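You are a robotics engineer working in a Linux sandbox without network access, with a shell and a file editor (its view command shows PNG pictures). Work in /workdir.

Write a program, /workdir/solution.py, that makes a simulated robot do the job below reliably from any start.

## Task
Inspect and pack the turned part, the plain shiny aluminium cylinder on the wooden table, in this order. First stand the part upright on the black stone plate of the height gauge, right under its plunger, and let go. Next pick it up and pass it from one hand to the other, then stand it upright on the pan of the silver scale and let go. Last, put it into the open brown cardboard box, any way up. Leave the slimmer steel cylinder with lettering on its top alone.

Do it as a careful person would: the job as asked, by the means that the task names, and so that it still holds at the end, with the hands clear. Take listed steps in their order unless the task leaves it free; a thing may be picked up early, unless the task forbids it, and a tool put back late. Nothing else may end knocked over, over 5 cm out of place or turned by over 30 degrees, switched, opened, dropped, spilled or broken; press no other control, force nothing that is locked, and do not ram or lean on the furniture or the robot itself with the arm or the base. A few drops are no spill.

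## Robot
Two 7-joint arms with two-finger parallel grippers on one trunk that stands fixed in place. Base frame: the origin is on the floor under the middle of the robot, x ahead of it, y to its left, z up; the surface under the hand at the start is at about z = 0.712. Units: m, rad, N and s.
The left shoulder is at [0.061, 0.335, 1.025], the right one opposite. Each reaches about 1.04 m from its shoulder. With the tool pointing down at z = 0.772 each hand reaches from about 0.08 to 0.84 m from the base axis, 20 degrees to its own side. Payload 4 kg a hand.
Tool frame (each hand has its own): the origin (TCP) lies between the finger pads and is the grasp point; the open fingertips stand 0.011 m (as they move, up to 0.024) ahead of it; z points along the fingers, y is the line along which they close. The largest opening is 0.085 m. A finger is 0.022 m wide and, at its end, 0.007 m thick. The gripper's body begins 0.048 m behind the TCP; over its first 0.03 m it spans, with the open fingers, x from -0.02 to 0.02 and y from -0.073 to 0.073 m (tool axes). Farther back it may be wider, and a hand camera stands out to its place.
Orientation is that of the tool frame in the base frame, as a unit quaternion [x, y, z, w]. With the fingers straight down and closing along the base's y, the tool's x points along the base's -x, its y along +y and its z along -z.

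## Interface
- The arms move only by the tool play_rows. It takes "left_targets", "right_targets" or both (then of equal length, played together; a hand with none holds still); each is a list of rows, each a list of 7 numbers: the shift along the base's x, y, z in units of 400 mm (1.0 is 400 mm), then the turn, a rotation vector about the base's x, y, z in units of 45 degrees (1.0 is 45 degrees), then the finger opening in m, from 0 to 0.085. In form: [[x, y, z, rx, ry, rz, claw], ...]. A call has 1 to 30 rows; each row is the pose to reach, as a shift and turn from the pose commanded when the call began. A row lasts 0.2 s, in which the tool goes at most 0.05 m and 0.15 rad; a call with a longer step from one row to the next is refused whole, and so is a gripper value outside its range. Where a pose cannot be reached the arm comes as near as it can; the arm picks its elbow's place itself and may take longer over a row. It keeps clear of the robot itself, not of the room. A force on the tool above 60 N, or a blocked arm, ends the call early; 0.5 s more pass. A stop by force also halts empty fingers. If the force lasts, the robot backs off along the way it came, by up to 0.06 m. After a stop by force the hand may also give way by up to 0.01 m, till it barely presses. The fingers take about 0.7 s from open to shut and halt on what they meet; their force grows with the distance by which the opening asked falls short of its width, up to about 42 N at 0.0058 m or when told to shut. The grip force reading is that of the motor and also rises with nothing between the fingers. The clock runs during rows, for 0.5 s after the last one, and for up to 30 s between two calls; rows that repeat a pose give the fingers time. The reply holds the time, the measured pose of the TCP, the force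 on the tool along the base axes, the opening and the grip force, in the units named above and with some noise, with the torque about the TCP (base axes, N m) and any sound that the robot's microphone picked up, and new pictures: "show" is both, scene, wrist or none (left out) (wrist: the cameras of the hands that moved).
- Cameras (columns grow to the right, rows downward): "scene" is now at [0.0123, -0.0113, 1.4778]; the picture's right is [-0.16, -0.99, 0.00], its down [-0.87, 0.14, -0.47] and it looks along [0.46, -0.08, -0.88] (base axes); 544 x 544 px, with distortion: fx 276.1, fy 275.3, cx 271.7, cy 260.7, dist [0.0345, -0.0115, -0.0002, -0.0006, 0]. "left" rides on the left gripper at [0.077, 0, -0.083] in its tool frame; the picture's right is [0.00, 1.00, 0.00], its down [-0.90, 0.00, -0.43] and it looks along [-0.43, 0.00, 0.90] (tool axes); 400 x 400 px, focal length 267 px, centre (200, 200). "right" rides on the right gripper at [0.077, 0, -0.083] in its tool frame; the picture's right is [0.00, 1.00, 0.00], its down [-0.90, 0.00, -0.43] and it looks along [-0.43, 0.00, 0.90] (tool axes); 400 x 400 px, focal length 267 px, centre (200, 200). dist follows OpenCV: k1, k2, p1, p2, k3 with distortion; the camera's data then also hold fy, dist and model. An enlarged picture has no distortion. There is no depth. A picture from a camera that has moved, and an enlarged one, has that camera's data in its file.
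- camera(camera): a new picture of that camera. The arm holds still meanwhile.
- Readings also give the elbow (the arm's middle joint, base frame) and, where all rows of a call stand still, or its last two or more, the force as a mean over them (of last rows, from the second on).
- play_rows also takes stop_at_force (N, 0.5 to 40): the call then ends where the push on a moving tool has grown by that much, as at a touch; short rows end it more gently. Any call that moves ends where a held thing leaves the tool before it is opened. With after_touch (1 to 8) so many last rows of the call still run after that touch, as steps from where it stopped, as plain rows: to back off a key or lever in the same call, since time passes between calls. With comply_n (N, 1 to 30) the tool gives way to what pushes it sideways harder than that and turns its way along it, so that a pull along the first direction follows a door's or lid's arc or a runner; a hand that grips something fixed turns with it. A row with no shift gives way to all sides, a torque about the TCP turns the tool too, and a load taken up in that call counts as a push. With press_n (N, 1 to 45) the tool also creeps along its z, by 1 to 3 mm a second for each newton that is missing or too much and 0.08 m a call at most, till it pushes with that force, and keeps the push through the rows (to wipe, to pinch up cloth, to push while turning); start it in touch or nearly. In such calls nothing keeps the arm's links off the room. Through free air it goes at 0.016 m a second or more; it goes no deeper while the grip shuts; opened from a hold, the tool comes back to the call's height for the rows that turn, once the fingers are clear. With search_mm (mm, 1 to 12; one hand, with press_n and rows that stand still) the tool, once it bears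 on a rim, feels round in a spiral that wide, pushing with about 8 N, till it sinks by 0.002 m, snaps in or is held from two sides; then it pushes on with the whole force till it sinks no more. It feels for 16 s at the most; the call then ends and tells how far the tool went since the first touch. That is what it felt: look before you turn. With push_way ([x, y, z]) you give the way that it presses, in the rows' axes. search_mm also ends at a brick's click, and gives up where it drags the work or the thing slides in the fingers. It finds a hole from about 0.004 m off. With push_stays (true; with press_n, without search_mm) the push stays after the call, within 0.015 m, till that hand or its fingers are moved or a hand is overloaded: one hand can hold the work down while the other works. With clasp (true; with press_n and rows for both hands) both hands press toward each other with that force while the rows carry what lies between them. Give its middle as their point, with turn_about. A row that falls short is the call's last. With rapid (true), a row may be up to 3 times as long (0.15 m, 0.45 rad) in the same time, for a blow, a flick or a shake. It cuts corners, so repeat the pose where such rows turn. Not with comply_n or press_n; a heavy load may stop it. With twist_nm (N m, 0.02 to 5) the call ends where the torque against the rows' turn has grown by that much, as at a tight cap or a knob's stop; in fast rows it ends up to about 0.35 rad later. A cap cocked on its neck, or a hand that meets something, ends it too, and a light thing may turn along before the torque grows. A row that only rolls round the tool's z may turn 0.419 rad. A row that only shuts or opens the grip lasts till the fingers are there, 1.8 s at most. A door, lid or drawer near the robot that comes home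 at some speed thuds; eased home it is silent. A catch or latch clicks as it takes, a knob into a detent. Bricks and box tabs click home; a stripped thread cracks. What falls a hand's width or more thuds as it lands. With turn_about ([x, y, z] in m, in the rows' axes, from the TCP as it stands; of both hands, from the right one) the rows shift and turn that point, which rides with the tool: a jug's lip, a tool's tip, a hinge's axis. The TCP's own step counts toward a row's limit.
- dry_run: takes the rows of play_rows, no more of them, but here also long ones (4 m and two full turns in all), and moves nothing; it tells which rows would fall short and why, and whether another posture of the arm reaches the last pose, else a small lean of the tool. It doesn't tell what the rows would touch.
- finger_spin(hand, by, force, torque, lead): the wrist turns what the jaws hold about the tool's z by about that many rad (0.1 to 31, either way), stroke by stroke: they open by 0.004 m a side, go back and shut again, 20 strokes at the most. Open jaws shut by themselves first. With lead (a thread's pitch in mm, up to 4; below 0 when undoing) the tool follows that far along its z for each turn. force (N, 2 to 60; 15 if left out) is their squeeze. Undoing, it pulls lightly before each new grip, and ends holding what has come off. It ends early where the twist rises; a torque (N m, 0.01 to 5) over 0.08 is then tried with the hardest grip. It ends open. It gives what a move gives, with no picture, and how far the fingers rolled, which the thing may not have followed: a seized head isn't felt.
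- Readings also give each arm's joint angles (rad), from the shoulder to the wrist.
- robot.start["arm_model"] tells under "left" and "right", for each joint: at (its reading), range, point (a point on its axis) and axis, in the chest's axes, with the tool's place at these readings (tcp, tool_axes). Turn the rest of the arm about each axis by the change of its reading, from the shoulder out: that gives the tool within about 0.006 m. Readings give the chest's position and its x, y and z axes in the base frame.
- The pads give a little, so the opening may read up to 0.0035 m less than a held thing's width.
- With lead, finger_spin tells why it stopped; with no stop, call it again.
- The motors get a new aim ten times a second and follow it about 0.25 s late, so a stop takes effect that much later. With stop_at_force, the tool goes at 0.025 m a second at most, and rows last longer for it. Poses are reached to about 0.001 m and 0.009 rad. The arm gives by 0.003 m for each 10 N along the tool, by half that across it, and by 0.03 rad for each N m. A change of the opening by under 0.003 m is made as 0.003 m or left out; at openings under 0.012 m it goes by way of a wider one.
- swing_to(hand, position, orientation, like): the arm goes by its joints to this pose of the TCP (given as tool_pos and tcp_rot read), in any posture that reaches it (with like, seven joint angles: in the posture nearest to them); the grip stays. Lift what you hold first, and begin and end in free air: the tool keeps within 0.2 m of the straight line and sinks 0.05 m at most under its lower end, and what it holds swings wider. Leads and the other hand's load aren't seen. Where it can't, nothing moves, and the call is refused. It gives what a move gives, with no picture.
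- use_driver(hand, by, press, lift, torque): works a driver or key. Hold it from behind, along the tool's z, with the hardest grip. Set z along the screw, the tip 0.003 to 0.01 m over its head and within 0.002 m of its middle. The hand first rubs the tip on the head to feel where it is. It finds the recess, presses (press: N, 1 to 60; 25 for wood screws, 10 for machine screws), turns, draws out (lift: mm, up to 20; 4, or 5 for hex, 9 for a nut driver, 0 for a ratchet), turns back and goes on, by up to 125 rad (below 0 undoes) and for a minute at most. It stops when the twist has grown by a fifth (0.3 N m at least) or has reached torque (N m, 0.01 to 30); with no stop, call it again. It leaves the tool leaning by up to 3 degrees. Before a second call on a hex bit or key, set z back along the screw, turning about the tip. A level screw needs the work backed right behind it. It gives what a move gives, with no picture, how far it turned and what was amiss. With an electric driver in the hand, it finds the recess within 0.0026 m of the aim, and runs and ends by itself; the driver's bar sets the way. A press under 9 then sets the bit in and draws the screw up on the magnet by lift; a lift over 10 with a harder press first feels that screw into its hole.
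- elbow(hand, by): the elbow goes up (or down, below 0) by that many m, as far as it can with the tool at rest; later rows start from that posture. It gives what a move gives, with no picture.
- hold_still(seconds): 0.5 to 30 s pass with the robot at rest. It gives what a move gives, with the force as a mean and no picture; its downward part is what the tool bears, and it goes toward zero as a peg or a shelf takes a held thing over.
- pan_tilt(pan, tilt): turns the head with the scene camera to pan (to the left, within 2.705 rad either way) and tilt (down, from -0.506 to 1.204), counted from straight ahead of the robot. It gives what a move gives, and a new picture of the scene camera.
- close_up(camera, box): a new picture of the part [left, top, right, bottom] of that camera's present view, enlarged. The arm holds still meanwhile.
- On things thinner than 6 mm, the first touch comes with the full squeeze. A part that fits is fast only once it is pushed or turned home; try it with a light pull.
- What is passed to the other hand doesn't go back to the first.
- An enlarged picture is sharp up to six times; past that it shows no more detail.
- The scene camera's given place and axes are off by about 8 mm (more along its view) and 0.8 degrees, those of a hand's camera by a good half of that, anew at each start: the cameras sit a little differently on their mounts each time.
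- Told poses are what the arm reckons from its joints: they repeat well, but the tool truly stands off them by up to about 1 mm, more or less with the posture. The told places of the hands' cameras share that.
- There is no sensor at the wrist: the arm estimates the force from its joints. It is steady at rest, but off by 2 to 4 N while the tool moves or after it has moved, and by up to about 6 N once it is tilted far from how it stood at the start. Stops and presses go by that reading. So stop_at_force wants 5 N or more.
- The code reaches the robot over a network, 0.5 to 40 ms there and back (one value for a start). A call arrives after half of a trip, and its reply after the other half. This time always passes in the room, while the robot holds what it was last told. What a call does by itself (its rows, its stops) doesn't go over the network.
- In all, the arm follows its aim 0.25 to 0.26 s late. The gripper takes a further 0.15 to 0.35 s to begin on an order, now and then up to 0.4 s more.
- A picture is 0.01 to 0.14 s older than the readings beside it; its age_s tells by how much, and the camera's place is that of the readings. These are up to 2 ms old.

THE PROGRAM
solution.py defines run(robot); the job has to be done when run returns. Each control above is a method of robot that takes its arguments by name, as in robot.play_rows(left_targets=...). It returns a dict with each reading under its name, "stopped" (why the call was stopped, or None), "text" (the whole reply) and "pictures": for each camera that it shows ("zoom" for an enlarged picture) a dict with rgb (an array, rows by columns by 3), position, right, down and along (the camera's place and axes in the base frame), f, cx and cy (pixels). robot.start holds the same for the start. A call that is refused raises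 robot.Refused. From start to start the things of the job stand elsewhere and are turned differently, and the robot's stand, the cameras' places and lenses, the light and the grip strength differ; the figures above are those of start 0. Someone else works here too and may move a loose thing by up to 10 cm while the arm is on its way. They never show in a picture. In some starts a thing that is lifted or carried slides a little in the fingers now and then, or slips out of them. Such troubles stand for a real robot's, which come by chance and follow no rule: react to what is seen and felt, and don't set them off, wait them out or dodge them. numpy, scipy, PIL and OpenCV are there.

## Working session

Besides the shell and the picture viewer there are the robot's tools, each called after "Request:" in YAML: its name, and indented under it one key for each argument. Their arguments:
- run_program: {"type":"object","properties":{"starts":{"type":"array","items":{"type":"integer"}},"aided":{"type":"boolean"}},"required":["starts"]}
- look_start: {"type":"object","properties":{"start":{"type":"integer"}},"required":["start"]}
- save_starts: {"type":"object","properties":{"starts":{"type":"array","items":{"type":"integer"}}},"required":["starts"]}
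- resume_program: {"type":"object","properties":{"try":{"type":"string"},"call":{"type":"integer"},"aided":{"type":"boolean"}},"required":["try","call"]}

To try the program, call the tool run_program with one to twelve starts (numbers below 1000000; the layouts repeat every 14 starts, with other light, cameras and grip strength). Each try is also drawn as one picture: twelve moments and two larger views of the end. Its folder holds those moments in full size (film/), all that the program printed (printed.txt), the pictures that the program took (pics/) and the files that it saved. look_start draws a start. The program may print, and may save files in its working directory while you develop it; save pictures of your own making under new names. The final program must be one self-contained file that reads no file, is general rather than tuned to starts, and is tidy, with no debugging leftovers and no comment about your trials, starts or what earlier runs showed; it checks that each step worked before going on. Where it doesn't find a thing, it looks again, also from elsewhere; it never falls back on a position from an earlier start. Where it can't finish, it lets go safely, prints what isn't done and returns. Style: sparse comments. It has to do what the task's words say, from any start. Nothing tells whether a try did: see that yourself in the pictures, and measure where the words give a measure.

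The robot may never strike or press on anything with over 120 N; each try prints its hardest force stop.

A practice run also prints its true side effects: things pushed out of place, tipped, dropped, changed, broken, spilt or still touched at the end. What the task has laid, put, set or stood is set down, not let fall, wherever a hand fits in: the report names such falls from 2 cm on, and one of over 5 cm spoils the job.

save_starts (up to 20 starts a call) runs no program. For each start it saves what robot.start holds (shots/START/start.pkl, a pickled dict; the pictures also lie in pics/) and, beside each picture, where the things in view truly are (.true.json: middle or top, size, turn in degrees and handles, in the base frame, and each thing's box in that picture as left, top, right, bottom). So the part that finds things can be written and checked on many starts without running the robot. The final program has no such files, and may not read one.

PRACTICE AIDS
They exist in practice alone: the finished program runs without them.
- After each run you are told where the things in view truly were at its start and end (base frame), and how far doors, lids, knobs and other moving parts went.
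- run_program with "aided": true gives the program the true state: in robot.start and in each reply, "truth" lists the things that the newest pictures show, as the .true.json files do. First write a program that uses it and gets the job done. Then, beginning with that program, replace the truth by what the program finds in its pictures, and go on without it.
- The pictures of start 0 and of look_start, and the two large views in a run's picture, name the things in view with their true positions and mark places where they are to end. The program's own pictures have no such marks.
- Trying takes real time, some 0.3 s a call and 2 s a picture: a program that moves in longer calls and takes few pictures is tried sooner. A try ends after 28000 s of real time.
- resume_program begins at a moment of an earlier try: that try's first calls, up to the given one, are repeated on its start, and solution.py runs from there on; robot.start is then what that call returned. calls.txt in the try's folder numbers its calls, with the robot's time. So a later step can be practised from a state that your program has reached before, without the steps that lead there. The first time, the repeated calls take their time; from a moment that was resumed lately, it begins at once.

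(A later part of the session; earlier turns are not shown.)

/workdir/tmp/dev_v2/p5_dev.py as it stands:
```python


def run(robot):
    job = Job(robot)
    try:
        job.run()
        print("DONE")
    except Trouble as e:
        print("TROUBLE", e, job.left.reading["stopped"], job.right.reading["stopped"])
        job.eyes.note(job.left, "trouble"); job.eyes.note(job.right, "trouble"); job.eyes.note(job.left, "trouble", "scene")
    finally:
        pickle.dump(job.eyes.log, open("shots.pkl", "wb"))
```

```bash
cd /workdir; cat dev/p4_job.py
```

```text
class Job:
    def __init__(self, robot):
        self.robot = robot
        self.left, self.right = Arm(robot, "left"), Arm(robot, "right")
        self.eyes = Eyes(robot)
        self.things = self.eyes.things
        self.over_pan = None
        self.lost = False

    @property
    def others(self):
        return {name: place for name, place in self.things.items() if name not in PART_NAMES}

    @property
    def part_names(self):
        return [name for name in PART_NAMES if name in self.things]

    @property
    def pan(self):
        """The middle of the scale's pan, or a little nearer where the arm would have to stretch."""
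        middle = self.things["scale"].at(*PAN, SCALE[2])
        way = (self.right.chain.shoulder - middle) * [1, 1, 0]
        far = np.linalg.norm(way)
        return middle + way / far * np.clip(far - 0.812, 0, 0.025)

    # Planning

    def route(self, start, goal, hold):
        """Poses that carry the part as low as is safe, round what it must not fall on, or None."""
        shift = (goal.p - start.p) * [1, 1, 0]
        across = np.cross(UP, shift) / max(np.linalg.norm(shift), 1e-6)
        half = turned(turn_between(start.R, goal.R) / 2) @ start.R
        spared = self.things["master"].p, self.things["scale"].at(*TARE_KEY)
        # A part that slides down in the fingers must not sweep the light box along.
        padded = {**self.others, "box": self.things["box"]._replace(z=TABLE + 0.02)}
        heights = np.arange(0.016, 0.15, 0.006)
        for margin in (0.015, 0.004):
            found = []
            for detour in (0, 0.06, -0.06, 0.12, -0.12, 0.18, -0.18):
                line = between([start, Pose((start.p + goal.p) / 2 + detour * across, half), goal], 0.025, 0.12)
                feet = np.array([pose.p + pose.R @ hold for pose in line])
                lifts = TABLE + heights[:, None] - feet[:, 2]
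                free = np.minimum(part_room(feet + lifts[..., None] * UP, padded),
                                  hand_room(line, self.others, 2 * PART_R, lifts)) > margin
                level = minimum_filter1d(maximum_filter1d(free.argmax(0), 7), 5)
                chosen = level, np.arange(len(line))
                if free[chosen].all():
                    risk = sum(level_gap(feet, spot) < PART_R + 0.03 for spot in spared)
                    risk = risk + 20 * beyond(self.things, feet)
                    cost = (0.03 + heights[level] + 0.1 * risk).sum() + 0.1 * abs(detour)
                    found.append((cost, list(map(raised, line, lifts[chosen]))))
            if found:
                return min(found, key=lambda f: f[0])[1]
        return None

    def is_flat_under(self, foot):
        """Whether the part, let down from here, would stand squarely."""
        levels = ground(self.things, foot + 0.8 * PART_R * RING)
        return np.ptp(levels) < 0.001 and part_room(np.r_[foot[:2], levels[0] + 0.012], self.others) > 0.006

    def approach_room(self, pose, length, opening=OPEN):
        return clearance(between([backed(pose, length), pose], 0.015), self.others, opening)

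    def top_grips(self, arm, goal, headings, height):
        """Paths, with their postures, on which a hand takes the part from above and brings it to the goal."""
        foot = self.things["part"].p
        turns = np.radians([0, 25, -25, 50, -50, 75, -75, 100, -100, 130, -130, 155, -155, 180])
        for room, pitch, camera_up in product((0.02, 0.004), np.radians([90, 75, 60, 50, 40, 30]), (True, False)):
            grip = Grip(pitch, camera_up, height)
            ends = [grip.pose(goal, heading) for heading in headings]
            ends = [end for end in ends if arm.chain.reaches(end) and arm.chain.reaches(raised(end, 0.08))
                    and self.approach_room(end, 0.08) > 0.008]
            for heading in np.r_[arm.bearing(foot) + turns, headings]:
                pose = grip.pose(foot, heading)
                if not ends or not arm.chain.reaches(pose) or self.approach_room(pose, 0.14) < room:
                    continue
                for end in sorted(ends, key=lambda end: np.linalg.norm(turn_between(pose.R, end.R)))[:3]:
                    path = [backed(pose, 0.14), pose, raised(pose, 0.06), raised(end, 0.08), end]
                    if arm.chain.posture_for(path, self.others) is None:
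                        continue
                    path[2:4] = self.route(pose, end, pose.R.T @ (foot - pose.p)) or []
                    posture = arm.chain.posture_for(path, self.others) if len(path) > 3 else None
                    if posture is not None:
                        DEBUG("top grip", arm.hand, np.degrees([pitch, heading]), camera_up, room, posture)
                        yield path, posture
                        break

    def slide_way(self, foot, spot):
        """The part's way over the plate to a spot on it, first back from the column if it stands beside that."""
        gauge = self.things["gauge"]
        x, y, _ = gauge.local(foot)
        return [gauge.at(min(x, UNDER_PLUNGER[0]), y, PLATE[2]), gauge.at(*spot, PLATE[2])]

    def side_grips(self):
        """Paths, with their postures, on which the left hand takes the part low from the side, on the plate."""
        gauge, foot = self.things["gauge"], self.things["part"].p
        if abs(foot[2] - gauge.z - PLATE[2]) > 0.005:
            return
        places = foot, *self.slide_way(foot, UNDER_PLUNGER), gauge.at(*PLATE_REST, PLATE[2])
        for heading in gauge.yaw + np.radians([-35, -45, -20, -55, 0, -70, 20, -90, 40, 60, 90]):
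            pose, corner, under, rest = (SIDE_GRIP.pose(place, heading) for place in places)
            path = [backed(pose, 0.09), pose, corner, under, backed(under, 0.09), under, rest]
            if clearance(between(path, 0.015), self.others) > 0.003:
                posture = self.left.chain.posture_for(path, self.others)
                if posture is not None:
                    DEBUG("side grip", np.degrees(heading), posture)
                    yield path, posture

    def meeting(self):
        """The left hand's pose for the hand-over, and the right hand's path from there to the scale."""
        left, right, pan = self.left, self.right, self.pan
        start, hold, here = left.pose, left.hold, left.foot
        spots = np.array([(x, y, TABLE) for x in np.arange(0.36, 0.78, 0.03) for y in np.arange(-0.21, 0.25, 0.03)])
        cost = level_gap(spots, here) + level_gap(spots, pan) + 5 * np.maximum(0, 0.11 - distance(spots, self.others))
        stances = list(product((0.05, 0.075, 0.1), np.radians([-70, -90, -50]), np.radians([62, 52])))
        for spot in spots[np.argsort(cost)]:
            for height, heading, pitch in stances:
                foot = spot + height * UP
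                R = pointing(heading, SIDE_GRIP.pitch)
                grip = Grip(pitch, False, HANDOVER_HEIGHT)
                give, take = Pose(foot - R @ hold, R), grip.pose(foot, heading + np.pi)
                if not (left.chain.reaches(give) and right.chain.reaches(take)):
                    continue
                if min(self.approach_room(give, 0.1), self.approach_room(take, 0.12)) < 0.02:
                    continue
                there = self.route(start, give, hold)
                away = backed(give, 0.1)
                if not there or not left.chain.can_follow(left.joints, [start, *there, give, away], self.others):
                    continue
                for turn in np.radians([30, 45, 15, 60]):
                    end = grip.pose(pan, right.bearing(pan) + turn)
                    onward = right.chain.reaches(end) and self.route(take, end, take.R.T @ (foot - take.p))
                    path = [backed(take, 0.12), take, *(onward or []), end]
                    posture = right.chain.posture_for(path, self.others) if onward else None
                    if posture is not None:
                        DEBUG("meeting", foot, np.degrees([heading, pitch, turn]), posture)
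                        return give, path, posture
        raise Trouble("the hands find no place to meet")

    def turning_grips(self, arm):
        """Paths, with their postures, on which a hand takes the lying part and stands it up on bare table."""
        lying = self.things["lying"]
        middle = lying.p + PART_R * UP
        spots = self.free_spots(middle, 0.03)[:60:6] + PART_H / 2 * UP
        turns = np.radians([0, 30, -30, 60, -60, 90, -90, 120, -120, 150, -150])
        tops, leans, pitches = lying.yaw + np.array([0, np.pi]), (0, 0.25, -0.25), np.radians([55, 65, 45, 75, 35])
        for top, room, lean, pitch, camera_up in product(tops, (0.012, 0.005), leans, pitches, (False, True)):
            axis = yawed(top)[:, 0]
            pose = backed(Pose(middle, turned(lean * axis) @ pointing(top + np.pi, pitch, camera_up)), TURNING_BACK)
            if not arm.chain.reaches(pose) or self.approach_room(pose, 0.14) < room:
                continue
            upright = turned(np.cross(axis, UP) * np.pi / 2) @ pose.R
            for spot, turn, lift in product(spots, turns, (0.035, 0.07, 0.11)):
                end = backed(Pose(spot, yawed(turn) @ upright), TURNING_BACK)
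                path = [backed(pose, 0.14), pose, raised(pose, lift), raised(end, lift), end, backed(end, 0.09)]
                if (arm.chain.reaches(end)
                        and distance(np.linspace(middle, spot, 12) + lift * UP, self.others).min() > 0.052
                        and clearance(between(path[2:]), self.others) > room):
                    posture = arm.chain.posture_for(path, self.others)
                    if posture is not None:
                        DEBUG("turning grip", top, room, lean, np.degrees([pitch, turn]), camera_up, lift, spot)
                        yield path, posture
                        break

    def free_spots(self, near, room):
        """Places on bare table with that much room around the part, nearest first."""
        spots = feet_of(grid(Place(*near[:2]), (0.24, 0.24, 0, 0), (0.02, 0.02, 0, 0)))
        spots = spots[(distance(spots, self.others) > PART_R + room) & (beyond(self.things, spots) == 0)]
        return spots[np.argsort(level_gap(spots, near))]

    # Moves

    def go(self, arm, poses):
        """Take an empty hand to the first of the poses that it can get to."""
        for pose in poses:
            posture = arm.chain.posture_for([pose], self.things)
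            if posture is not None and clearance([pose], self.things) > 0.04:
                with suppress(NoWay):
                    return arm.travel([pose], posture, self.things)
        raise NoWay("no free way for the %s arm" % arm.hand)

    def approach(self, arm, plans):
        """Take an empty hand to the start of the first planned path that it can get to. Returns that path."""
        for path, posture in islice(plans, 6):
            for by_way_of_park in (False, True):
                with suppress(NoWay):
                    if by_way_of_park:
                        self.park(arm)
                    arm.travel(path, posture, self.things)
                    return path
        raise Trouble("the %s hand finds no grip on the part" % arm.hand)

    def park(self, arm):
        side = np.sign(arm.chain.shoulder[1])
        spot = np.array([0.4, 0.5 * side, 1.08])
        if np.linalg.norm(arm.pose.p - spot) > 0.02:
            self.go(arm, [Pose(spot, pointing(heading * side, np.pi / 2)) for heading in (0.3, -1.2, 1.8)])

    def look_down(self, arm, point, height, pitches=(60, 75, 45, 30)):
        axes = [pointing(arm.bearing(point) + turn, pitch) for pitch, turn
                in product(np.radians(pitches), np.radians([0, 30, -30, 60, -60, 90, -90, 135, -135]))]
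        self.go(arm, [backed(Pose(point, R), height) for R in axes])
        return self.eyes.view(arm)

    def sweep(self):
        """Views of the table from both hands."""
        views = []
        for arm, side in ((self.left, 1), (self.right, -1)):
            for x, y in ((0.42, 0.35), (0.7, 0.35), (0.7, 0.05), (0.42, 0.05)):
                with suppress(Trouble):
                    views.append(self.look_down(arm, np.array([x, side * y, TABLE + 0.2]), 0.2))
            self.park(arm)
        return views

    def views_of(self, arm, name):
        """Close views of a thing, one by one: from above, or from the side if it stands under the gauge's head."""
        foot = self.things[name].p
        hidden = name in PART_NAMES and distance(foot + 0.14 * UP, self.others) < 0.02
        for pitches in [(25, 35, 45), (40, 15)] if hidden else [(60, 75, 45, 30), (90, 40)]:
            yield self.look_down(arm, foot + 0.04 * UP, 0.24, pitches)

    def inspect(self, arm, name):
        """Measure a thing from close by, and rule its place out if it is not there."""
        with suppress(NoWay):
            for view in self.views_of(arm, name):
                if self.eyes.measure(view, name, 0.4) or name == "part" and self.eyes.measure_toppled(view):
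                    return self.eyes.turn_scale(view) if name == "scale" else None
        self.eyes.ruled_out.append((name, self.things.pop(name)))
        raise Trouble("the %s is not where it seemed to be" % name)

    def look(self, arm, name):
        return self.eyes.measure(self.eyes.view(arm), name)

    def close_in(self, arm, pose, name, strict):
        """Bring the fingers round the part and shut them, steering by sight. Returns whether they hold it."""
        for back, leeway in ((0.06, 0.015), (0, 0.008), (None, 0.004)):
            before = self.things[name]
            seen = self.look(arm, name)
            if not seen or np.linalg.norm(seen.p - before.p) > leeway:
                DEBUG("take again", strict, seen and seen.p - before.p)
                if strict:
                    return False
                seen = self.things[name] = before
            pose = Pose(pose.p + seen.p - before.p, pose.R)
            if back:
                arm.move(backed(pose, back), step=0.02)
            elif back == 0 and arm.move(pose, step=0.005, touch=10):
                return False
        arm.set_fingers(0.0)
        DEBUG("grip", arm.opening, arm.reading[arm.hand + "_grasp_force"])
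        if not arm.has_part():
            arm.let_go()
        return arm.has_part()

    def take(self, arm, plans, name="part"):
        """Grip the part, which may have been moved or may lean on an edge. Returns the planned path."""
        strict = name == "part"
        for _ in range(4):
            path = self.approach(arm, plans())
            planned = self.things[name]
            if self.close_in(arm, path[1], name, strict):
                arm.keep(self.things.pop(name).p)
                return path
            arm.move(Pose(path[0].p, arm.pose.R), step=0.02)
            self.things[name] = planned
            closer_looks = (self.eyes.measure(view, name, 0.4) for view in self.views_of(arm, name))
            if not (self.look(arm, name) or any(closer_looks)):
                raise Trouble("the part is not where it was")
            strict = name == "part" and level_gap(self.things[name].p, planned.p) > 0.012
        raise Trouble("the %s hand could not grip the part" % arm.hand)

    def check_hold(self, arm, slack=0.01):
        if not self.eyes.measure_hold(arm) or np.linalg.norm(arm.hold - arm.first_hold) > slack:
            raise Trouble("the part has slid in the %s hand" % arm.hand)

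    def carry(self, arm, foot, R):
        """Bring the held part over a place. Pauses to check the hold, but not over an edge."""
        hold = arm.hold
        route = self.route(arm.pose, Pose(foot - R @ hold, R), hold)
        if not route:
            raise Trouble("no free way for the part")
        flat = [self.is_flat_under(pose.p + pose.R @ hold) for pose in route] + [False]
        leg = []
        for i, pose in enumerate(route):
            leg.append(Pose(pose.p + pose.R @ (hold - arm.hold), pose.R))
            if i == len(route) - 1 or (flat[i] and (i == 0 or len(leg) > 2 or not flat[i + 1])):
                arm.move(*leg, step=0.03)
                self.check_hold(arm)
                leg = []

    def lower(self, arm, level):
        """Lower the held part till it bears on something. Returns whether that was felt."""
        down = raised(arm.pose, level - arm.foot[2])
        if arm.pose.p[2] > down.p[2] + 0.004 and arm.move(raised(down, 0.004), step=0.005, touch=9):
            return True
        return arm.move(raised(down, -0.012), step=0.001, touch=7)

    def release(self, arm, opening=OPEN):
        foot = arm.foot
        self.things["part"] = Place(*foot[:2], 0.0, ground(self.things, foot))
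        arm.let_go(opening)

    def set_down(self, arm, foot, opening=OPEN):
        """Stand the held part at the place that it hangs over, and let go."""
        arm.move(Pose(arm.pose.p + (foot - arm.foot) * [1, 1, 0], arm.pose.R))
        for _ in range(2):
            self.lower(arm, foot[2])
            self.check_hold(arm, 0.04)
            DEBUG("set down", arm.foot - foot)
            if abs(arm.foot[2] - foot[2]) < 0.005:
                self.release(arm, opening)
                return
        raise Trouble("the part did not come to rest where it should")

    def slide(self, spot):
        """Slide the part over the plate, so that it meets only the plunger's tapered tip."""
        arm = self.left
        pose, foot = arm.pose, arm.foot
        way = [Pose(pose.p + (to - foot) * [1, 1, 0] + 0.001 * UP, pose.R) for to in self.slide_way(foot, spot)]
        if arm.move(*way, step=0.005, touch=15):
            raise Trouble("the part caught on the gauge")

    def confirm(self, arm, foot, within):
        """Draw the hand back and see whether the part stands by itself at its place."""
        arm.move(backed(arm.pose, 0.09), step=0.015)
        self.robot.hold_still(seconds=1.5)
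        part = self.look(arm, "part")
        DEBUG("confirm", part and part.p - foot)
        return part and np.linalg.norm(part.p - foot) < within

    def stand_up(self, arm):
        path = self.take(arm, lambda: self.turning_grips(arm), "lying")
        arm.move(*path[2:4], step=0.02, turn=0.1)
        arm.keep(backed(arm.pose, -TURNING_BACK).p - PART_H / 2 * UP)
        self.check_hold(arm, 0.02)
        self.set_down(arm, np.r_[arm.foot[:2], TABLE])
        arm.move(backed(arm.pose, 0.09), step=0.02)

    def bring(self, arm, goal, headings=None, height=0.043):
        """Take the part from above, wherever it is, and carry it over the goal."""
        if headings is None:
            headings = arm.bearing(goal) + np.radians([0, -20, 20, -40, 40, -60, 60])
        if "lying" in self.things:
            self.stand_up(arm)
        path = self.take(arm, lambda: self.top_grips(arm, goal, headings, height))
        self.carry(arm, goal, path[-1].R)

    def shift(self, arm, foot):
        self.bring(arm, foot)
        self.set_down(arm, foot)
        arm.move(backed(arm.pose, 0.09), step=0.02)

    def take_from_side(self):
        """Grip the part low from the side, first standing it on the free end of the plate if need be."""
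        arm = self.left
        if "lying" in self.things or not any(self.side_grips()):
            self.shift(arm, self.things["gauge"].at(*PLATE_REST, PLATE[2]))
        self.take(arm, self.side_grips)
        self.check_hold(arm, 0.007)

    def put_down(self, arm):
        """Stand a badly held part on the nearest flat place with room for the hand; a crooked one needs more room."""
        upright = self.eyes.measure_hold(arm)
        start, foot = arm.pose, arm.foot
        below = np.r_[foot[:2], ground(self.things, foot)]
        spots = list(self.free_spots(foot, 0.02 if upright else 0.04))
        if self.is_flat_under(foot) and (upright or foot[2] < below[2] + 0.004):
            spots.insert(0, below)
        for spot in spots:
            goal = Pose(start.p + spot - foot, start.R)
            if self.approach_room(goal, 0.09, 0.08) > 0.002:
                route = self.route(start, goal, arm.hold) if level_gap(spot, foot) > 0 else [start]
                if route and arm.chain.follow(arm.joints, [start, *route, goal], 0):
                    arm.move(*route, step=0.03)
                    break
        level = ground(self.things, arm.foot)
        if not self.lower(arm, level) and level > TABLE:
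            self.lower(arm, TABLE)
        self.release(arm, 0.08)

    def clear_hands(self):
        """Let go of the part safely, and draw both hands back."""
        for arm in (self.right, self.left):
            try:
                arm.set_fingers(arm.claw)
                if arm.hold is not None:
                    self.put_down(arm)
            except Trouble:
                if arm.hold is not None:
                    self.lower(arm, TABLE)
                    self.release(arm, 0.08)
            if arm.lost_at is not None:
                self.things["part"] = Place(*arm.lost_at[:2], 0.0, ground(self.things, arm.lost_at))
                arm.lost_at = None
            if arm.claw < 0.08:
                arm.let_go(0.08)
            feet = [self.left.foot] if self.left.hold is not None else [self.things[name].p for name in self.part_names]
            if any(np.linalg.norm(foot + 0.04 * UP - arm.pose.p) < 0.08 for foot in feet):
                arm.move(backed(arm.pose, 0.09), step=0.01, touch=20)
            arm.let_go()

    # The steps of the job

    def look_round(self):
        """Find everything from the head, then measure each thing from close by."""
        self.park(self.left)
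        self.park(self.right)
        views = self.eyes.overview() + (self.sweep() if self.lost else [])
        self.lost = True
        self.eyes.survey(views)
        on_right = self.things["part"].y < -0.1
        for name in ["box", "scale"] + ["part"] * int(on_right):
            self.inspect(self.right, name)
        self.park(self.right)
        for name in ["gauge", "master"] + ["part"] * int(not on_right):
            self.inspect(self.left, name)
        self.lost = False
        self.eyes.ruled_out.clear()

    def gauge(self):
        self.take_from_side()
        self.slide(UNDER_PLUNGER)
        self.release(self.left)
        if not self.confirm(self.left, self.things["gauge"].at(*UNDER_PLUNGER, PLATE[2]), 0.006):
            raise Trouble("the part is not under the plunger")

    def hand_over(self):
        left, right = self.left, self.right
        self.take_from_side()
        self.slide(PLATE_REST)
        self.check_hold(left)
        give, path, posture = self.meeting()
        right.travel(path, posture, self.others)
        meet = give.p + give.R @ left.hold
        self.carry(left, meet, give.R)
        left.move(Pose(meet - give.R @ left.hold, give.R), step=0.015)
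        right.move(backed(path[1], 0.05), step=0.02)
        self.check_hold(left)
        if right.move(Pose(path[1].p + left.foot - meet, path[1].R), step=0.005, touch=9):
            raise Trouble("the right hand met something")
        self.check_hold(left, 0.012)
        right.set_fingers(0.0)
        if not right.has_part():
            raise Trouble("the right hand missed the part")
        right.keep(left.foot)
        left.let_go()
        left.move(backed(left.pose, 0.1), step=0.015)
        right.set_fingers(0.0)
        self.over_pan = path[-1].R

    def weigh(self):
        arm, pan = self.right, self.pan
        if arm.hold is None:
            self.park(self.left)
            self.bring(arm, pan)
        else:
            self.check_hold(arm)
            self.carry(arm, pan, self.over_pan)
        if self.eyes.has_moved(self.eyes.view(arm), "scale"):
            raise Trouble("the scale has been moved")
        self.set_down(arm, pan)
        if not self.confirm(arm, pan, 0.025):
            raise Trouble("the part is not on the pan")

    def pack(self):
        arm, box = self.right, self.things["box"]
        self.park(self.left)
        floor = box.at(0, 0, BOX_FLOOR)
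        headings = box.yaw + np.radians([90, -90, 75, 105, -75, -105])
        height = 0.058 if self.is_packed() else 0.049
        awkward = "lying" in self.things or not any(self.top_grips(arm, floor, headings, height))
        if awkward and self.is_packed():
            print("The part is in the box as it fell; no hand fits round it.")
            return
        if awkward and "part" in self.things:
            spots = self.free_spots((floor + self.things["part"].p) / 2, 0.05)
            if not len(spots):
                raise Trouble("no room to take the part anew")
            self.shift(arm, spots[0])
        self.bring(arm, floor, headings, height)
        if self.eyes.has_moved(self.eyes.view(arm), "box"):
            raise Trouble("the box has been moved")
        self.set_down(arm, floor, 0.08)
        arm.move(raised(arm.pose, 0.05), step=0.01)
        arm.move(backed(arm.pose, 0.05), step=0.02)
        arm.let_go()
        view = self.look_down(arm, floor + 0.04 * UP, 0.24)
        if not (self.eyes.measure(view, "box") and self.eyes.measure(view, "part") and self.is_packed()):
            raise Trouble("the part is not in the box")

    def is_packed(self):
        inside = [self.things["box"].local(self.things[name].p) for name in self.part_names]
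        return any(abs(x) < BOX[0] and abs(y) < BOX[1] for x, y, _ in inside)

    def attempt(self, step, first):
        """Do a step; after any trouble, free the hands and look round before the next go. Returns whether it worked."""
        for again in range(TRIES):
            try:
                if again:
                    self.clear_hands()
                if again or first:
                    self.look_round()
                step()
                return True
            except (Trouble, self.robot.Refused) as why:
                DEBUG("TROUBLE", why, self.left.reading["time"], self.right.reading["time"])
                print("Trouble:", why)
        return False

    def withdraw(self):
        for action in (self.clear_hands, lambda: self.park(self.right), lambda: self.park(self.left)):
            with suppress(Trouble, self.robot.Refused):
                action()


def run(robot):
    job = Job(robot)
    steps = [(job.gauge, "stood under the plunger"), (job.hand_over, "passed to the other hand"),
             (job.weigh, "stood on the scale"), (job.pack, "put into the box")]
    while steps and job.attempt(steps[0][0], first=not job.things):
        steps.pop(0)
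    job.withdraw()
    print("Not done: the part was not " + ", nor ".join(name for _, name in steps) if steps else "Done.")
```

```bash
cd /workdir; cat dev/mock.py dev/p5_dev.py dev/ex3.py; ls runs | tail -12
```

```text
"""Kinematic stand-in for the robot: planner tests only."""
import sys, json, pickle, time, importlib.util, numpy as np
spec=importlib.util.spec_from_file_location('S','/workdir/tmp/mocksol.py'); S=importlib.util.module_from_spec(spec); spec.loader.exec_module(S)
from scipy.spatial.transform import Rotation
def layout(i):
    T={}
    for j in (i%14,i%14+14):
        try: ts=json.load(open(f'/workdir/shots/{j}/pics/000_scene.true.json'))['things']
        except FileNotFoundError: continue
        for t in ts:
            if t['name'].startswith('turned'): T['part']=S.Place(*t['centre'][:2])
            if t['name'].startswith('small'): T['box']=S.Place(*t['centre'][:2],np.radians(t['yaw']))
            if t['name'].startswith('steel'): T['master']=S.Place(*t['centre'][:2])
    m=T['master']; T['gauge']=S.Place(m.x+0.32,m.y+0.02); T['scale']=S.Place(m.x+0.34,m.y-0.38)
    if '-f' in sys.argv:
        g=np.random.default_rng(i); p=T['part']
        for _ in range(500):
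            a=g.uniform(-2.0,0.6); q=S.Place(p.x+0.1*np.cos(a),p.y+0.1*np.sin(a))
            if S.distance(q.p+[0,0,0.005],{k:v for k,v in T.items() if k!='part'})>0.04: T['part']=q; break
    elif i>=14:
        g=np.random.default_rng(i)
        for n,r in (('part',0.1),('box',0.1)):
            for _ in range(200):
                p=T[n]; q=S.Place(p.x+g.uniform(-r,r),p.y+g.uniform(-r,r),g.uniform(-3.14,3.14))
                pts=q.at(np.array([0]),0,0.005) if n=='part' else q.at(*np.meshgrid(np.linspace(-.084,.084,9),np.linspace(-.047,.047,5)),0.005)
                oth={k:v for k,v in T.items() if k!=n}
                if S.distance(pts,oth).min()>(0.05 if n=='part' else 0.02) and q.x>m.x-0.06 and (n=='box' or np.hypot(q.x-T['box'].x,q.y-T['box'].y)>0.08): T[n]=q; break
    return T
def dropper(i):
    g=np.random.default_rng(i+1000); left=[2]
    def drop(s,h,f):
        if not left[0]: return False
        for name,size in (('gauge',S.PLATE),('scale',S.SCALE),('box',S.BOX)):
            q=s.T[name].local(f); d=np.array(size[:2])-np.abs(q[:2])
            if -0.03<d.min()<0 and g.random()<0.35:
                ax=d.argmin(); way=np.zeros(2); way[ax]=np.sign(q[ax]); p=s.T[name].at(*(q[:2]+(0.065+d.min())*way))
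                if S.distance(p,{k:v for k,v in s.T.items() if k!='part'})<0.05: return False
                del s.T['part']; s.T['lying']=S.Place(p[0],p[1],s.T[name].yaw+np.arctan2(way[1],way[0])+0.15*g.normal()); left[0]-=1; s.drops.append((h,name)); return True
        if g.random()<0.03 and np.ptp(S.ground(s.T,f+0.035*S.RING))==0 and f[2]-S.ground(s.T,f)<0.06:
            s.T['part']=S.Place(f[0],f[1],0,S.ground(s.T,f)); left[0]-=1; s.drops.append((h,'flat')); return True
        return False
    return drop
class Mock:
    class Refused(Exception): pass
    def __init__(s,i):
        s.start=pickle.load(open(f'/workdir/shots/{i%14}/start.pkl','rb')); s.T=layout(i); s.t=0
        s.ch={h:S.Chain(s.start['arm_model'][h],np.array(s.start['chest position'])) for h in ('left','right')}
        s.q={h:s.ch[h].at.copy() for h in s.ch}; s.open={h:0.085 for h in s.ch}; s.hold={}; s.room=9; s.calls=0; s.pics=0; s.drop=dropper(i) if '-d' in sys.argv else None; s.drops=[]; s.why=''
    def pose(s,h): return s.ch[h].forward(s.q[h])[0]
    def reply(s,stop=None):
        r={'stopped':stop,'text':'','time':s.t}
        for h in s.ch:
            p=s.pose(h); r.update({h+'_tool_pos':p.p,h+'_tcp_rot':Rotation.from_matrix(p.R).as_quat(),h+'_joint angles':s.q[h],h+'_opening':s.open[h],h+'_wrist_force':[0,0,0],h+'_grasp_force':0})
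        return r
    def check(s,h):
        oth={k:v for k,v in s.T.items() if k not in S.PART_NAMES}
        c=S.clearance([s.pose(h)],oth,s.open[h])
        if c<min(s.room,0.003):
            fs=[]; f=sys._getframe()
            while f: fs.append(f.f_code.co_name); f=f.f_back
            s.why=(h,[x for x in fs[2:9] if x not in('sab','play','move')],min(oth,key=lambda k:S.clearance([s.pose(h)],{k:oth[k]},s.open[h])),s.drops[-1:])
        s.room=min(s.room,c)
    def play_rows(s,left_targets=None,right_targets=None,show=None,stop_at_force=None):
        h='left' if left_targets else 'right'; rows=np.array(left_targets or right_targets); b=s.pose(h); s.calls+=1
        assert len(rows)<=30 and np.linalg.norm(np.diff(np.r_[[[0]*3],rows[:,:3]],axis=0),axis=1).max()*0.4<=0.05
        for r in rows:
            q=s.ch[h].solve(s.q[h],S.Pose(b.p+r[:3]*0.4,S.turned(r[3:6]*np.pi/4)@b.R)); s.t+=0.2
            if q is None or np.any(q<s.ch[h].limits[:,0]) or np.any(q>s.ch[h].limits[:,1]): print('  mock: short',h,q); break
            s.q[h]=q; p=s.pose(h)
            nm='part' if 'part' in s.T else 'lying'
            if r[6]<0.06 and h not in s.hold:
                c=s.T[nm].p+[0,0,0.034]
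                if np.linalg.norm(c-p.p)<0.04: s.hold[h]=p.R.T@(c-p.p); s.open[h]=0.064; s.T['part']=s.T.pop(nm)
                else: s.open[h]=0
            elif r[6]>0.06: s.hold.pop(h,None); s.open[h]=r[6]
            s.check(h)
            if h in s.hold:
                f=p.p+p.R@s.hold[h]-[0,0,0.034]; lvl=S.ground(s.T,f)
                s.T['part']=S.Place(f[0],f[1],0,max(f[2],lvl))
                if stop_at_force and f[2]<lvl-0.001: return s.reply('touch')
                if s.drop and len(s.hold)==1 and f[2]>lvl+0.005 and s.drop(s,h,f): s.hold.pop(h); s.open[h]=0; return s.reply('the held thing left the tool')
        s.t+=0.5
        return s.reply()
    def swing_to(s,hand,position,orientation,like):
        s.t+=7; s.calls+=1; s.q[hand]=s.ch[hand].solve(np.array(like),S.Pose(np.array(position),Rotation.from_quat(orientation).as_matrix())); return s.reply()
    def hold_still(s,seconds): return s.reply()
    def pan_tilt(s,**k): return s.reply()
class Eyes:
    def __init__(s,robot): s.robot=robot; s.things={}; s.ruled_out=[]
    def overview(s): return []
    def view(s,arm): s.robot.pics+=1
    def survey(s,*a,**k): s.things.clear(); s.things.update(s.robot.T); s.things['part']=s.things.pop('lying',None) or s.things['part']
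    def turn_scale(s,v): pass
    def has_moved(s,v,n): return False
    def measure(s,view,name,*a,**k):
        if name in s.robot.T: s.things[name]=s.robot.T[name]; return s.things[name]
    def measure_toppled(s,view): del s.things['part']; return s.measure(view,'lying')
    def measure_hold(s,arm,*a,**k): s.robot.pics+=1; arm.hold=arm.pose.R.T@(s.robot.T['part'].p-arm.pose.p); return True
S.Eyes=Eyes
verbose='-v' in sys.argv
S.DEBUG=(lambda *a: print('   ',*a)) if verbose else (lambda *a: None)
if '-i' in sys.argv:
    import inspect
    _play=S.Arm.play; ST={}
    def sab(arm,rows,**k):
        r=_play(arm,rows,**k); fs=[]; f=sys._getframe()
        while f: fs.append(f.f_code.co_name); f=f.f_back
        if ST['left'] and not {'clear_hands','look_round','withdraw'}&set(fs):
            ST['n']+=1
            if ST['n']>=ST['next']:
                ST.update(n=0,next=int(ST['g'].integers(6,26)),left=ST['left']-1); arm.robot.drops.append(fs[1:5]); raise S.Trouble('slipped (injected)')
        return r
    S.Arm.play=sab
a,b=int(sys.argv[1]),int(sys.argv[2])
for i in range(a,b,14 if '-f' in sys.argv else 1):
    m=Mock(i); t=time.time(); T0=dict(m.T)
    if '-i' in sys.argv: g=np.random.default_rng(i); ST.update(g=g,n=0,next=int(g.integers(2,26)),left=4)
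    out=[]; S.print=lambda *a: out.append(' '.join(map(str,a))); S.run(m)
    out=[o for o in out if 'slipped' not in o]; res='ok' if out==['Done.'] else str(m.drops)+str(out[:2]+out[-1:])
    end=m.T['box'].local((m.T.get('part') or m.T['lying']).p)
    if '-q' not in sys.argv or res!='ok' or np.abs(end).max()>0.01 or m.room<0.003: print(i,res,'room %.4f'%m.room,'sim %.0f'%m.t,'calls',m.calls,'pics',m.pics,'cpu %.1f'%(time.time()-t),np.round(end,3),m.why,T0['part'].p[:2].round(3),flush=True)


import pickle
np.set_printoptions(precision=4, suppress=True, linewidth=200)
def DEBUG(*a):
    with open('log.txt','a') as f: print(*a,file=f)
LOG, TRUE = [], {}
def read_truth(r):
    for t in r.get('truth') or []:
        n={'turned aluminium part':'part','small shipping box':'box','bench scale':'scale','steel setting master':'master','height gauge':'gauge'}.get(t['name'])
        if t['name']=='bench scale pan':
            y=wrapped(np.radians(t['yaw']-180)); TRUE['scale']=Place(*Place(*t['top'][:2],y).at(0,0.018)[:2],y)
        if t['name']=='measuring spot':
            y=wrapped(np.radians(t['yaw']-180)); TRUE['gauge']=Place(*Place(*t['top'][:2],y).at(-0.035,0)[:2],y)
        if n:
            TRUE[n]=Place(t['centre'][0],t['centre'][1],wrapped(np.radians(t['yaw']-180)),t['foot_top_z'][0])
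            if n=='part': TRUE['tilt']=(t['tilt'],)
class Spy:
    def __init__(s,robot): s.r=robot; s.job=None
    def __getattr__(s,k):
        f=getattr(s.r,k)
        if k not in('camera','close_up'): return f
        def g(**kw):
            import inspect
            r=f(**kw); read_truth(r); cam=kw['camera']; arm=s.job.right if cam=='right' else s.job.left
            tag='/'.join(x.function for x in inspect.stack()[1:5] if x.function in('measure_hold','inspect','sweep','take','confirm','overview','pack','weigh'))
            LOG.append(dict(tag=tag,cam=cam,pic=list(r['pictures'].values())[0],true={k:tuple(v) for k,v in TRUE.items()},truth=r.get('truth'),pose=tuple(arm.pose),opening=arm.opening,hold=arm.hold,t=arm.reading['time'],things={k:tuple(v) for k,v in s.job.things.items()}))
            DEBUG('pic',len(LOG)-1,tag,cam,*(['true part',np.array(TRUE['part']),TRUE['tilt']] if 'part' in TRUE else []))
            return r
        return g
_Job, _run = Job, run
class Job(_Job):
    def __init__(s,robot):
        super().__init__(robot); robot.job=s; hook(s)
def hook(job): pass
def run(robot):
    try: _run(Spy(robot))
    finally: pickle.dump(LOG, open("shots.pkl", "wb"))

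def run(robot):
    arm=Arm(robot,'left'); g=np.random.default_rng(1); n=0
    def swing(pose,like):
        q0=arm.joints; t0=arm.reading['time']
        try: arm.reading=robot.swing_to(hand='left',position=pose.p.tolist(),orientation=Rotation.from_matrix(pose.R).as_quat().tolist(),like=like.tolist())
        except robot.Refused as e: print('refused',e); return
        q1=arm.joints; P=np.array([arm.chain.forward(q)[0].p for q in np.linspace(q0,q1,25)]); d=P[-1]-P[0]
        s=np.clip((P-P[0])@d/(d@d+1e-9),0,1); dev=np.linalg.norm(P-P[0]-s[:,None]*d,axis=1).max(); sink=min(P[0,2],P[-1,2])-P[:,2].min()
        print('R %.3f %.3f %.3f %.3f %.2f %.3f %.3f'%(dev,sink,np.abs(q1-q0).max(),np.linalg.norm(q1-q0),arm.reading['time']-t0,np.linalg.norm(np.diff(P,axis=0),axis=1).sum(),np.abs(q1-like).max()),(q1-q0).round(2))
    arm.reading=robot.hold_still(seconds=0.5)
    while n<60:
        pose=Pose(g.uniform([0.35,0.2,1.1],[0.6,0.6,1.2]),pointing(g.uniform(-1.5,1.0),g.uniform(0.3,1.57)))
        qs=[q for q in arm.chain.postures(pose) if arm.chain.follow(q,[pose])] if arm.chain.reaches(pose) else []
        if qs: swing(pose,qs[g.integers(len(qs))]); n+=1
025_start109
025_start110
025_start111
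025_start112
026_start112
027_start112
028_start112
029_start112
030_start112
031_start112
032_start112
033_start112
```

```bash
cd /workdir; cat runs/033_start112/printed.txt | cut -c1-150
```

```text
R 0.288 0.000 2.536 3.988 8.10 0.710 0.170 [-0.73 -0.36 -0.56  0.47 -2.54 -2.    2.07]
R 0.065 0.000 3.807 4.476 11.70 0.281 0.024 [ 1.31  0.66  0.59 -1.08 -0.62 -1.22 -3.81]
R 0.689 0.003 5.131 5.497 20.90 2.043 0.076 [-1.53 -0.8  -0.43  0.72  5.13  0.32  0.28]
R 0.192 0.000 2.735 3.253 8.60 0.431 0.029 [ 1.09  0.49 -0.58  0.49 -1.02  2.74 -0.2 ]
R 0.070 0.041 2.105 2.803 6.80 0.356 0.029 [-0.65 -0.2   0.89 -0.64 -1.3  -0.27  2.1 ]
R 0.008 0.000 1.321 1.692 4.50 0.095 0.005 [ 0.29  0.51  0.02 -0.4   0.16  0.76  1.32]
R 0.014 0.000 0.612 0.773 2.40 0.217 0.026 [ 0.61  0.08  0.21 -0.36 -0.12  0.08 -0.16]
refused it found no way there; nothing moved
R 0.307 0.000 3.016 3.739 9.50 0.644 0.064 [-0.35 -0.2  -0.85  1.38 -1.45 -3.02 -0.02]
R 0.218 0.003 3.134 4.790 9.70 0.657 0.192 [-1.19 -0.44 -0.32  0.07  3.08  1.39 -3.13]
R 0.298 0.000 3.930 5.780 12.20 0.850 0.006 [ 0.18  0.43 -0.22 -0.33 -3.92 -1.5   3.93]
R 0.003 0.000 0.418 0.698 1.80 0.088 0.023 [-0.09  0.08 -0.42  0.33  0.18  0.06 -0.39]
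R 0.386 0.118 3.771 5.908 16.20 1.133 0.049 [ 0.85 -0.22  0.54 -0.06  3.42  2.82 -3.77]
R 0.368 0.069 4.227 5.757 13.50 1.549 0.019 [ 0.79  0.33  1.17 -1.29 -4.23 -3.39  0.08]
R 0.279 0.007 2.509 4.399 10.40 0.833 0.062 [-0.93 -0.58 -0.09  0.94  2.48  2.19  2.51]
R 0.033 0.020 1.001 1.462 3.80 0.257 0.005 [ 0.19  0.    0.23 -0.11 -0.25  0.98  1.  ]
R 0.026 0.014 1.047 1.534 3.50 0.120 0.035 [-0.32  0.39 -1.05  0.07  0.75 -0.04 -0.66]
R 0.026 0.023 2.100 2.417 6.70 0.245 0.066 [ 0.67 -0.03  0.47 -0.24  0.84  0.04 -2.1 ]
R 0.016 0.013 1.906 2.395 6.30 0.134 0.010 [ 0.76  0.04  0.84 -0.59 -0.56  0.4   1.91]
R 0.446 0.000 3.238 4.647 10.00 1.079 0.050 [-0.59 -0.22 -1.13  0.81 -2.8  -3.24  0.97]
R 0.327 0.000 3.161 5.039 10.10 0.923 0.062 [-1.3   0.2  -0.86  0.38  3.16  2.45 -2.6 ]
R 0.023 0.000 1.471 2.132 5.00 0.233 0.014 [ 0.63  0.08  1.19 -0.45 -0.55 -0.24  1.47]
refused it found no way there; nothing moved
R 0.013 0.004 1.223 1.628 4.30 0.070 0.073 [ 0.55 -0.08  0.14 -0.37  0.64  0.53 -1.22]
R 0.022 0.010 2.035 2.347 6.70 0.073 0.020 [ 0.15  0.29  0.39 -0.51 -0.8   0.46  2.04]
R 0.036 0.000 0.944 1.753 3.10 0.228 0.010 [-0.83 -0.35 -0.94  0.76  0.27 -0.23 -0.82]
R 0.028 0.008 0.873 1.221 3.30 0.186 0.017 [-0.05  0.08 -0.3   0.42  0.17 -0.87 -0.65]
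R 0.230 0.000 2.037 3.300 6.70 0.551 0.114 [-0.15 -0.42  1.46  0.06  1.79 -2.04 -1.09]
R 0.543 0.000 4.622 6.133 17.20 1.450 0.034 [ 1.05  0.4  -0.8  -0.74 -4.62 -0.16  3.71]
R 0.434 0.000 3.383 4.860 14.30 1.219 0.049 [-0.08 -0.07  0.03 -0.03  2.85  3.38 -2.  ]
R 0.066 0.004 1.049 1.744 3.80 0.190 0.046 [-0.54 -0.32  0.32  0.51 -1.05 -0.95  0.54]
R 0.044 0.006 0.843 1.516 3.00 0.221 0.031 [-0.41  0.32 -0.84 -0.21  0.78  0.68 -0.44]
R 0.003 0.000 0.726 1.287 2.80 0.156 0.004 [ 0.66  0.15  0.65 -0.08 -0.47 -0.17  0.73]
R 0.358 0.000 2.769 3.736 8.70 0.912 0.066 [-0.59 -0.08 -0.61  0.25 -2.1  -2.77  1.03]
R 0.458 0.000 4.758 6.288 16.60 1.333 0.022 [-0.07 -0.38  0.97  0.23  4.76  0.31 -3.96]
R 0.263 0.000 2.503 3.680 8.80 0.656 0.014 [ 0.47  0.33 -1.06 -0.25 -1.95  2.5   1.4 ]
R 0.043 0.005 0.873 1.161 3.30 0.300 0.006 [-0.61  0.07  0.26  0.18 -0.08 -0.87  0.32]
R 0.334 0.000 2.840 4.378 11.90 0.818 0.048 [ 1.11 -0.07 -0.15 -0.36 -2.84 -2.25  2.16]
R 0.015 0.000 4.629 4.681 14.00 0.247 0.184 [-0.39  0.26  0.4  -0.04 -0.24  0.22 -4.63]
R 0.476 0.021 5.220 5.459 17.30 1.426 0.093 [-1.06 -0.14  0.1   0.59  5.22  0.66  0.79]
R 0.266 0.172 3.518 5.839 12.80 0.955 0.044 [ 1.72 -0.08  1.27 -0.52 -3.38  2.33  3.52]
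R 0.359 0.000 3.254 3.815 10.10 0.839 0.013 [-0.09 -0.18 -0.96 -0.28 -1.71 -3.25 -0.09]
R 0.274 0.000 2.435 3.925 9.20 0.796 0.042 [-1.09  0.24 -0.88  0.8   2.44  2.36 -1.11]
refused it found no way there; nothing moved
R 0.011 0.000 1.026 1.370 3.80 0.243 0.033 [-0.19  0.15  0.62  0.05 -0.62  0.04  1.03]
R 0.168 0.103 3.737 4.426 11.50 0.485 0.031 [ 0.66 -0.35 -0.86  0.    1.9   0.84 -3.74]
R 0.353 0.029 3.806 5.032 14.60 1.442 0.037 [-0.24  0.14  0.72 -0.55 -3.81 -3.15  0.05]
R 0.423 0.000 3.032 4.830 11.30 1.224 0.021 [ 1.04 -0.41  0.78 -0.02  2.68  3.03  2.25]
R 0.083 0.064 2.126 3.267 6.90 0.241 0.074 [-0.79  0.33 -1.67  0.69  1.45 -0.23 -2.13]
R 0.046 0.045 1.604 2.628 5.30 0.316 0.041 [ 0.32 -0.04  1.41 -1.03 -1.08  0.18  1.6 ]
R 0.434 0.000 2.989 4.545 11.20 1.002 0.042 [ 1.09 -0.27  0.27  0.51 -2.99 -2.85  1.42]
R 0.548 0.000 5.004 5.691 19.50 1.419 0.075 [-1.09  0.32  0.66 -0.18  5.   -0.19 -2.35]
R 0.548 0.000 5.214 5.794 15.80 1.603 0.005 [-0.57  0.08 -1.62  0.11 -5.21  0.55 -1.76]
R 0.515 0.000 5.435 5.789 16.40 1.580 0.123 [ 0.6  -0.3   1.51 -0.02  5.44 -0.13  1.11]
R 0.549 0.000 4.972 6.042 16.10 1.504 0.003 [ 0.55  0.14 -0.95 -0.13 -4.97 -0.3   3.23]
R 0.439 0.000 3.194 4.515 11.40 1.174 0.031 [-0.34  0.13 -0.56  0.12  2.82  3.19 -1.33]
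R 0.008 0.000 0.883 1.255 3.30 0.024 0.043 [-0.68 -0.21 -0.4   0.17 -0.09 -0.29 -0.88]
R 0.037 0.000 1.981 2.306 6.40 0.318 0.036 [ 0.16  0.27  0.84 -0.63 -0.07  0.44  1.98]
R 0.358 0.000 2.971 4.674 11.70 0.978 0.099 [ 0.23 -0.16  0.33  0.51  2.16 -2.81 -2.97]
R 0.330 0.003 2.575 4.147 8.70 0.807 0.018 [-0.05  0.15 -0.48 -0.32 -2.12  2.58  2.39]
```

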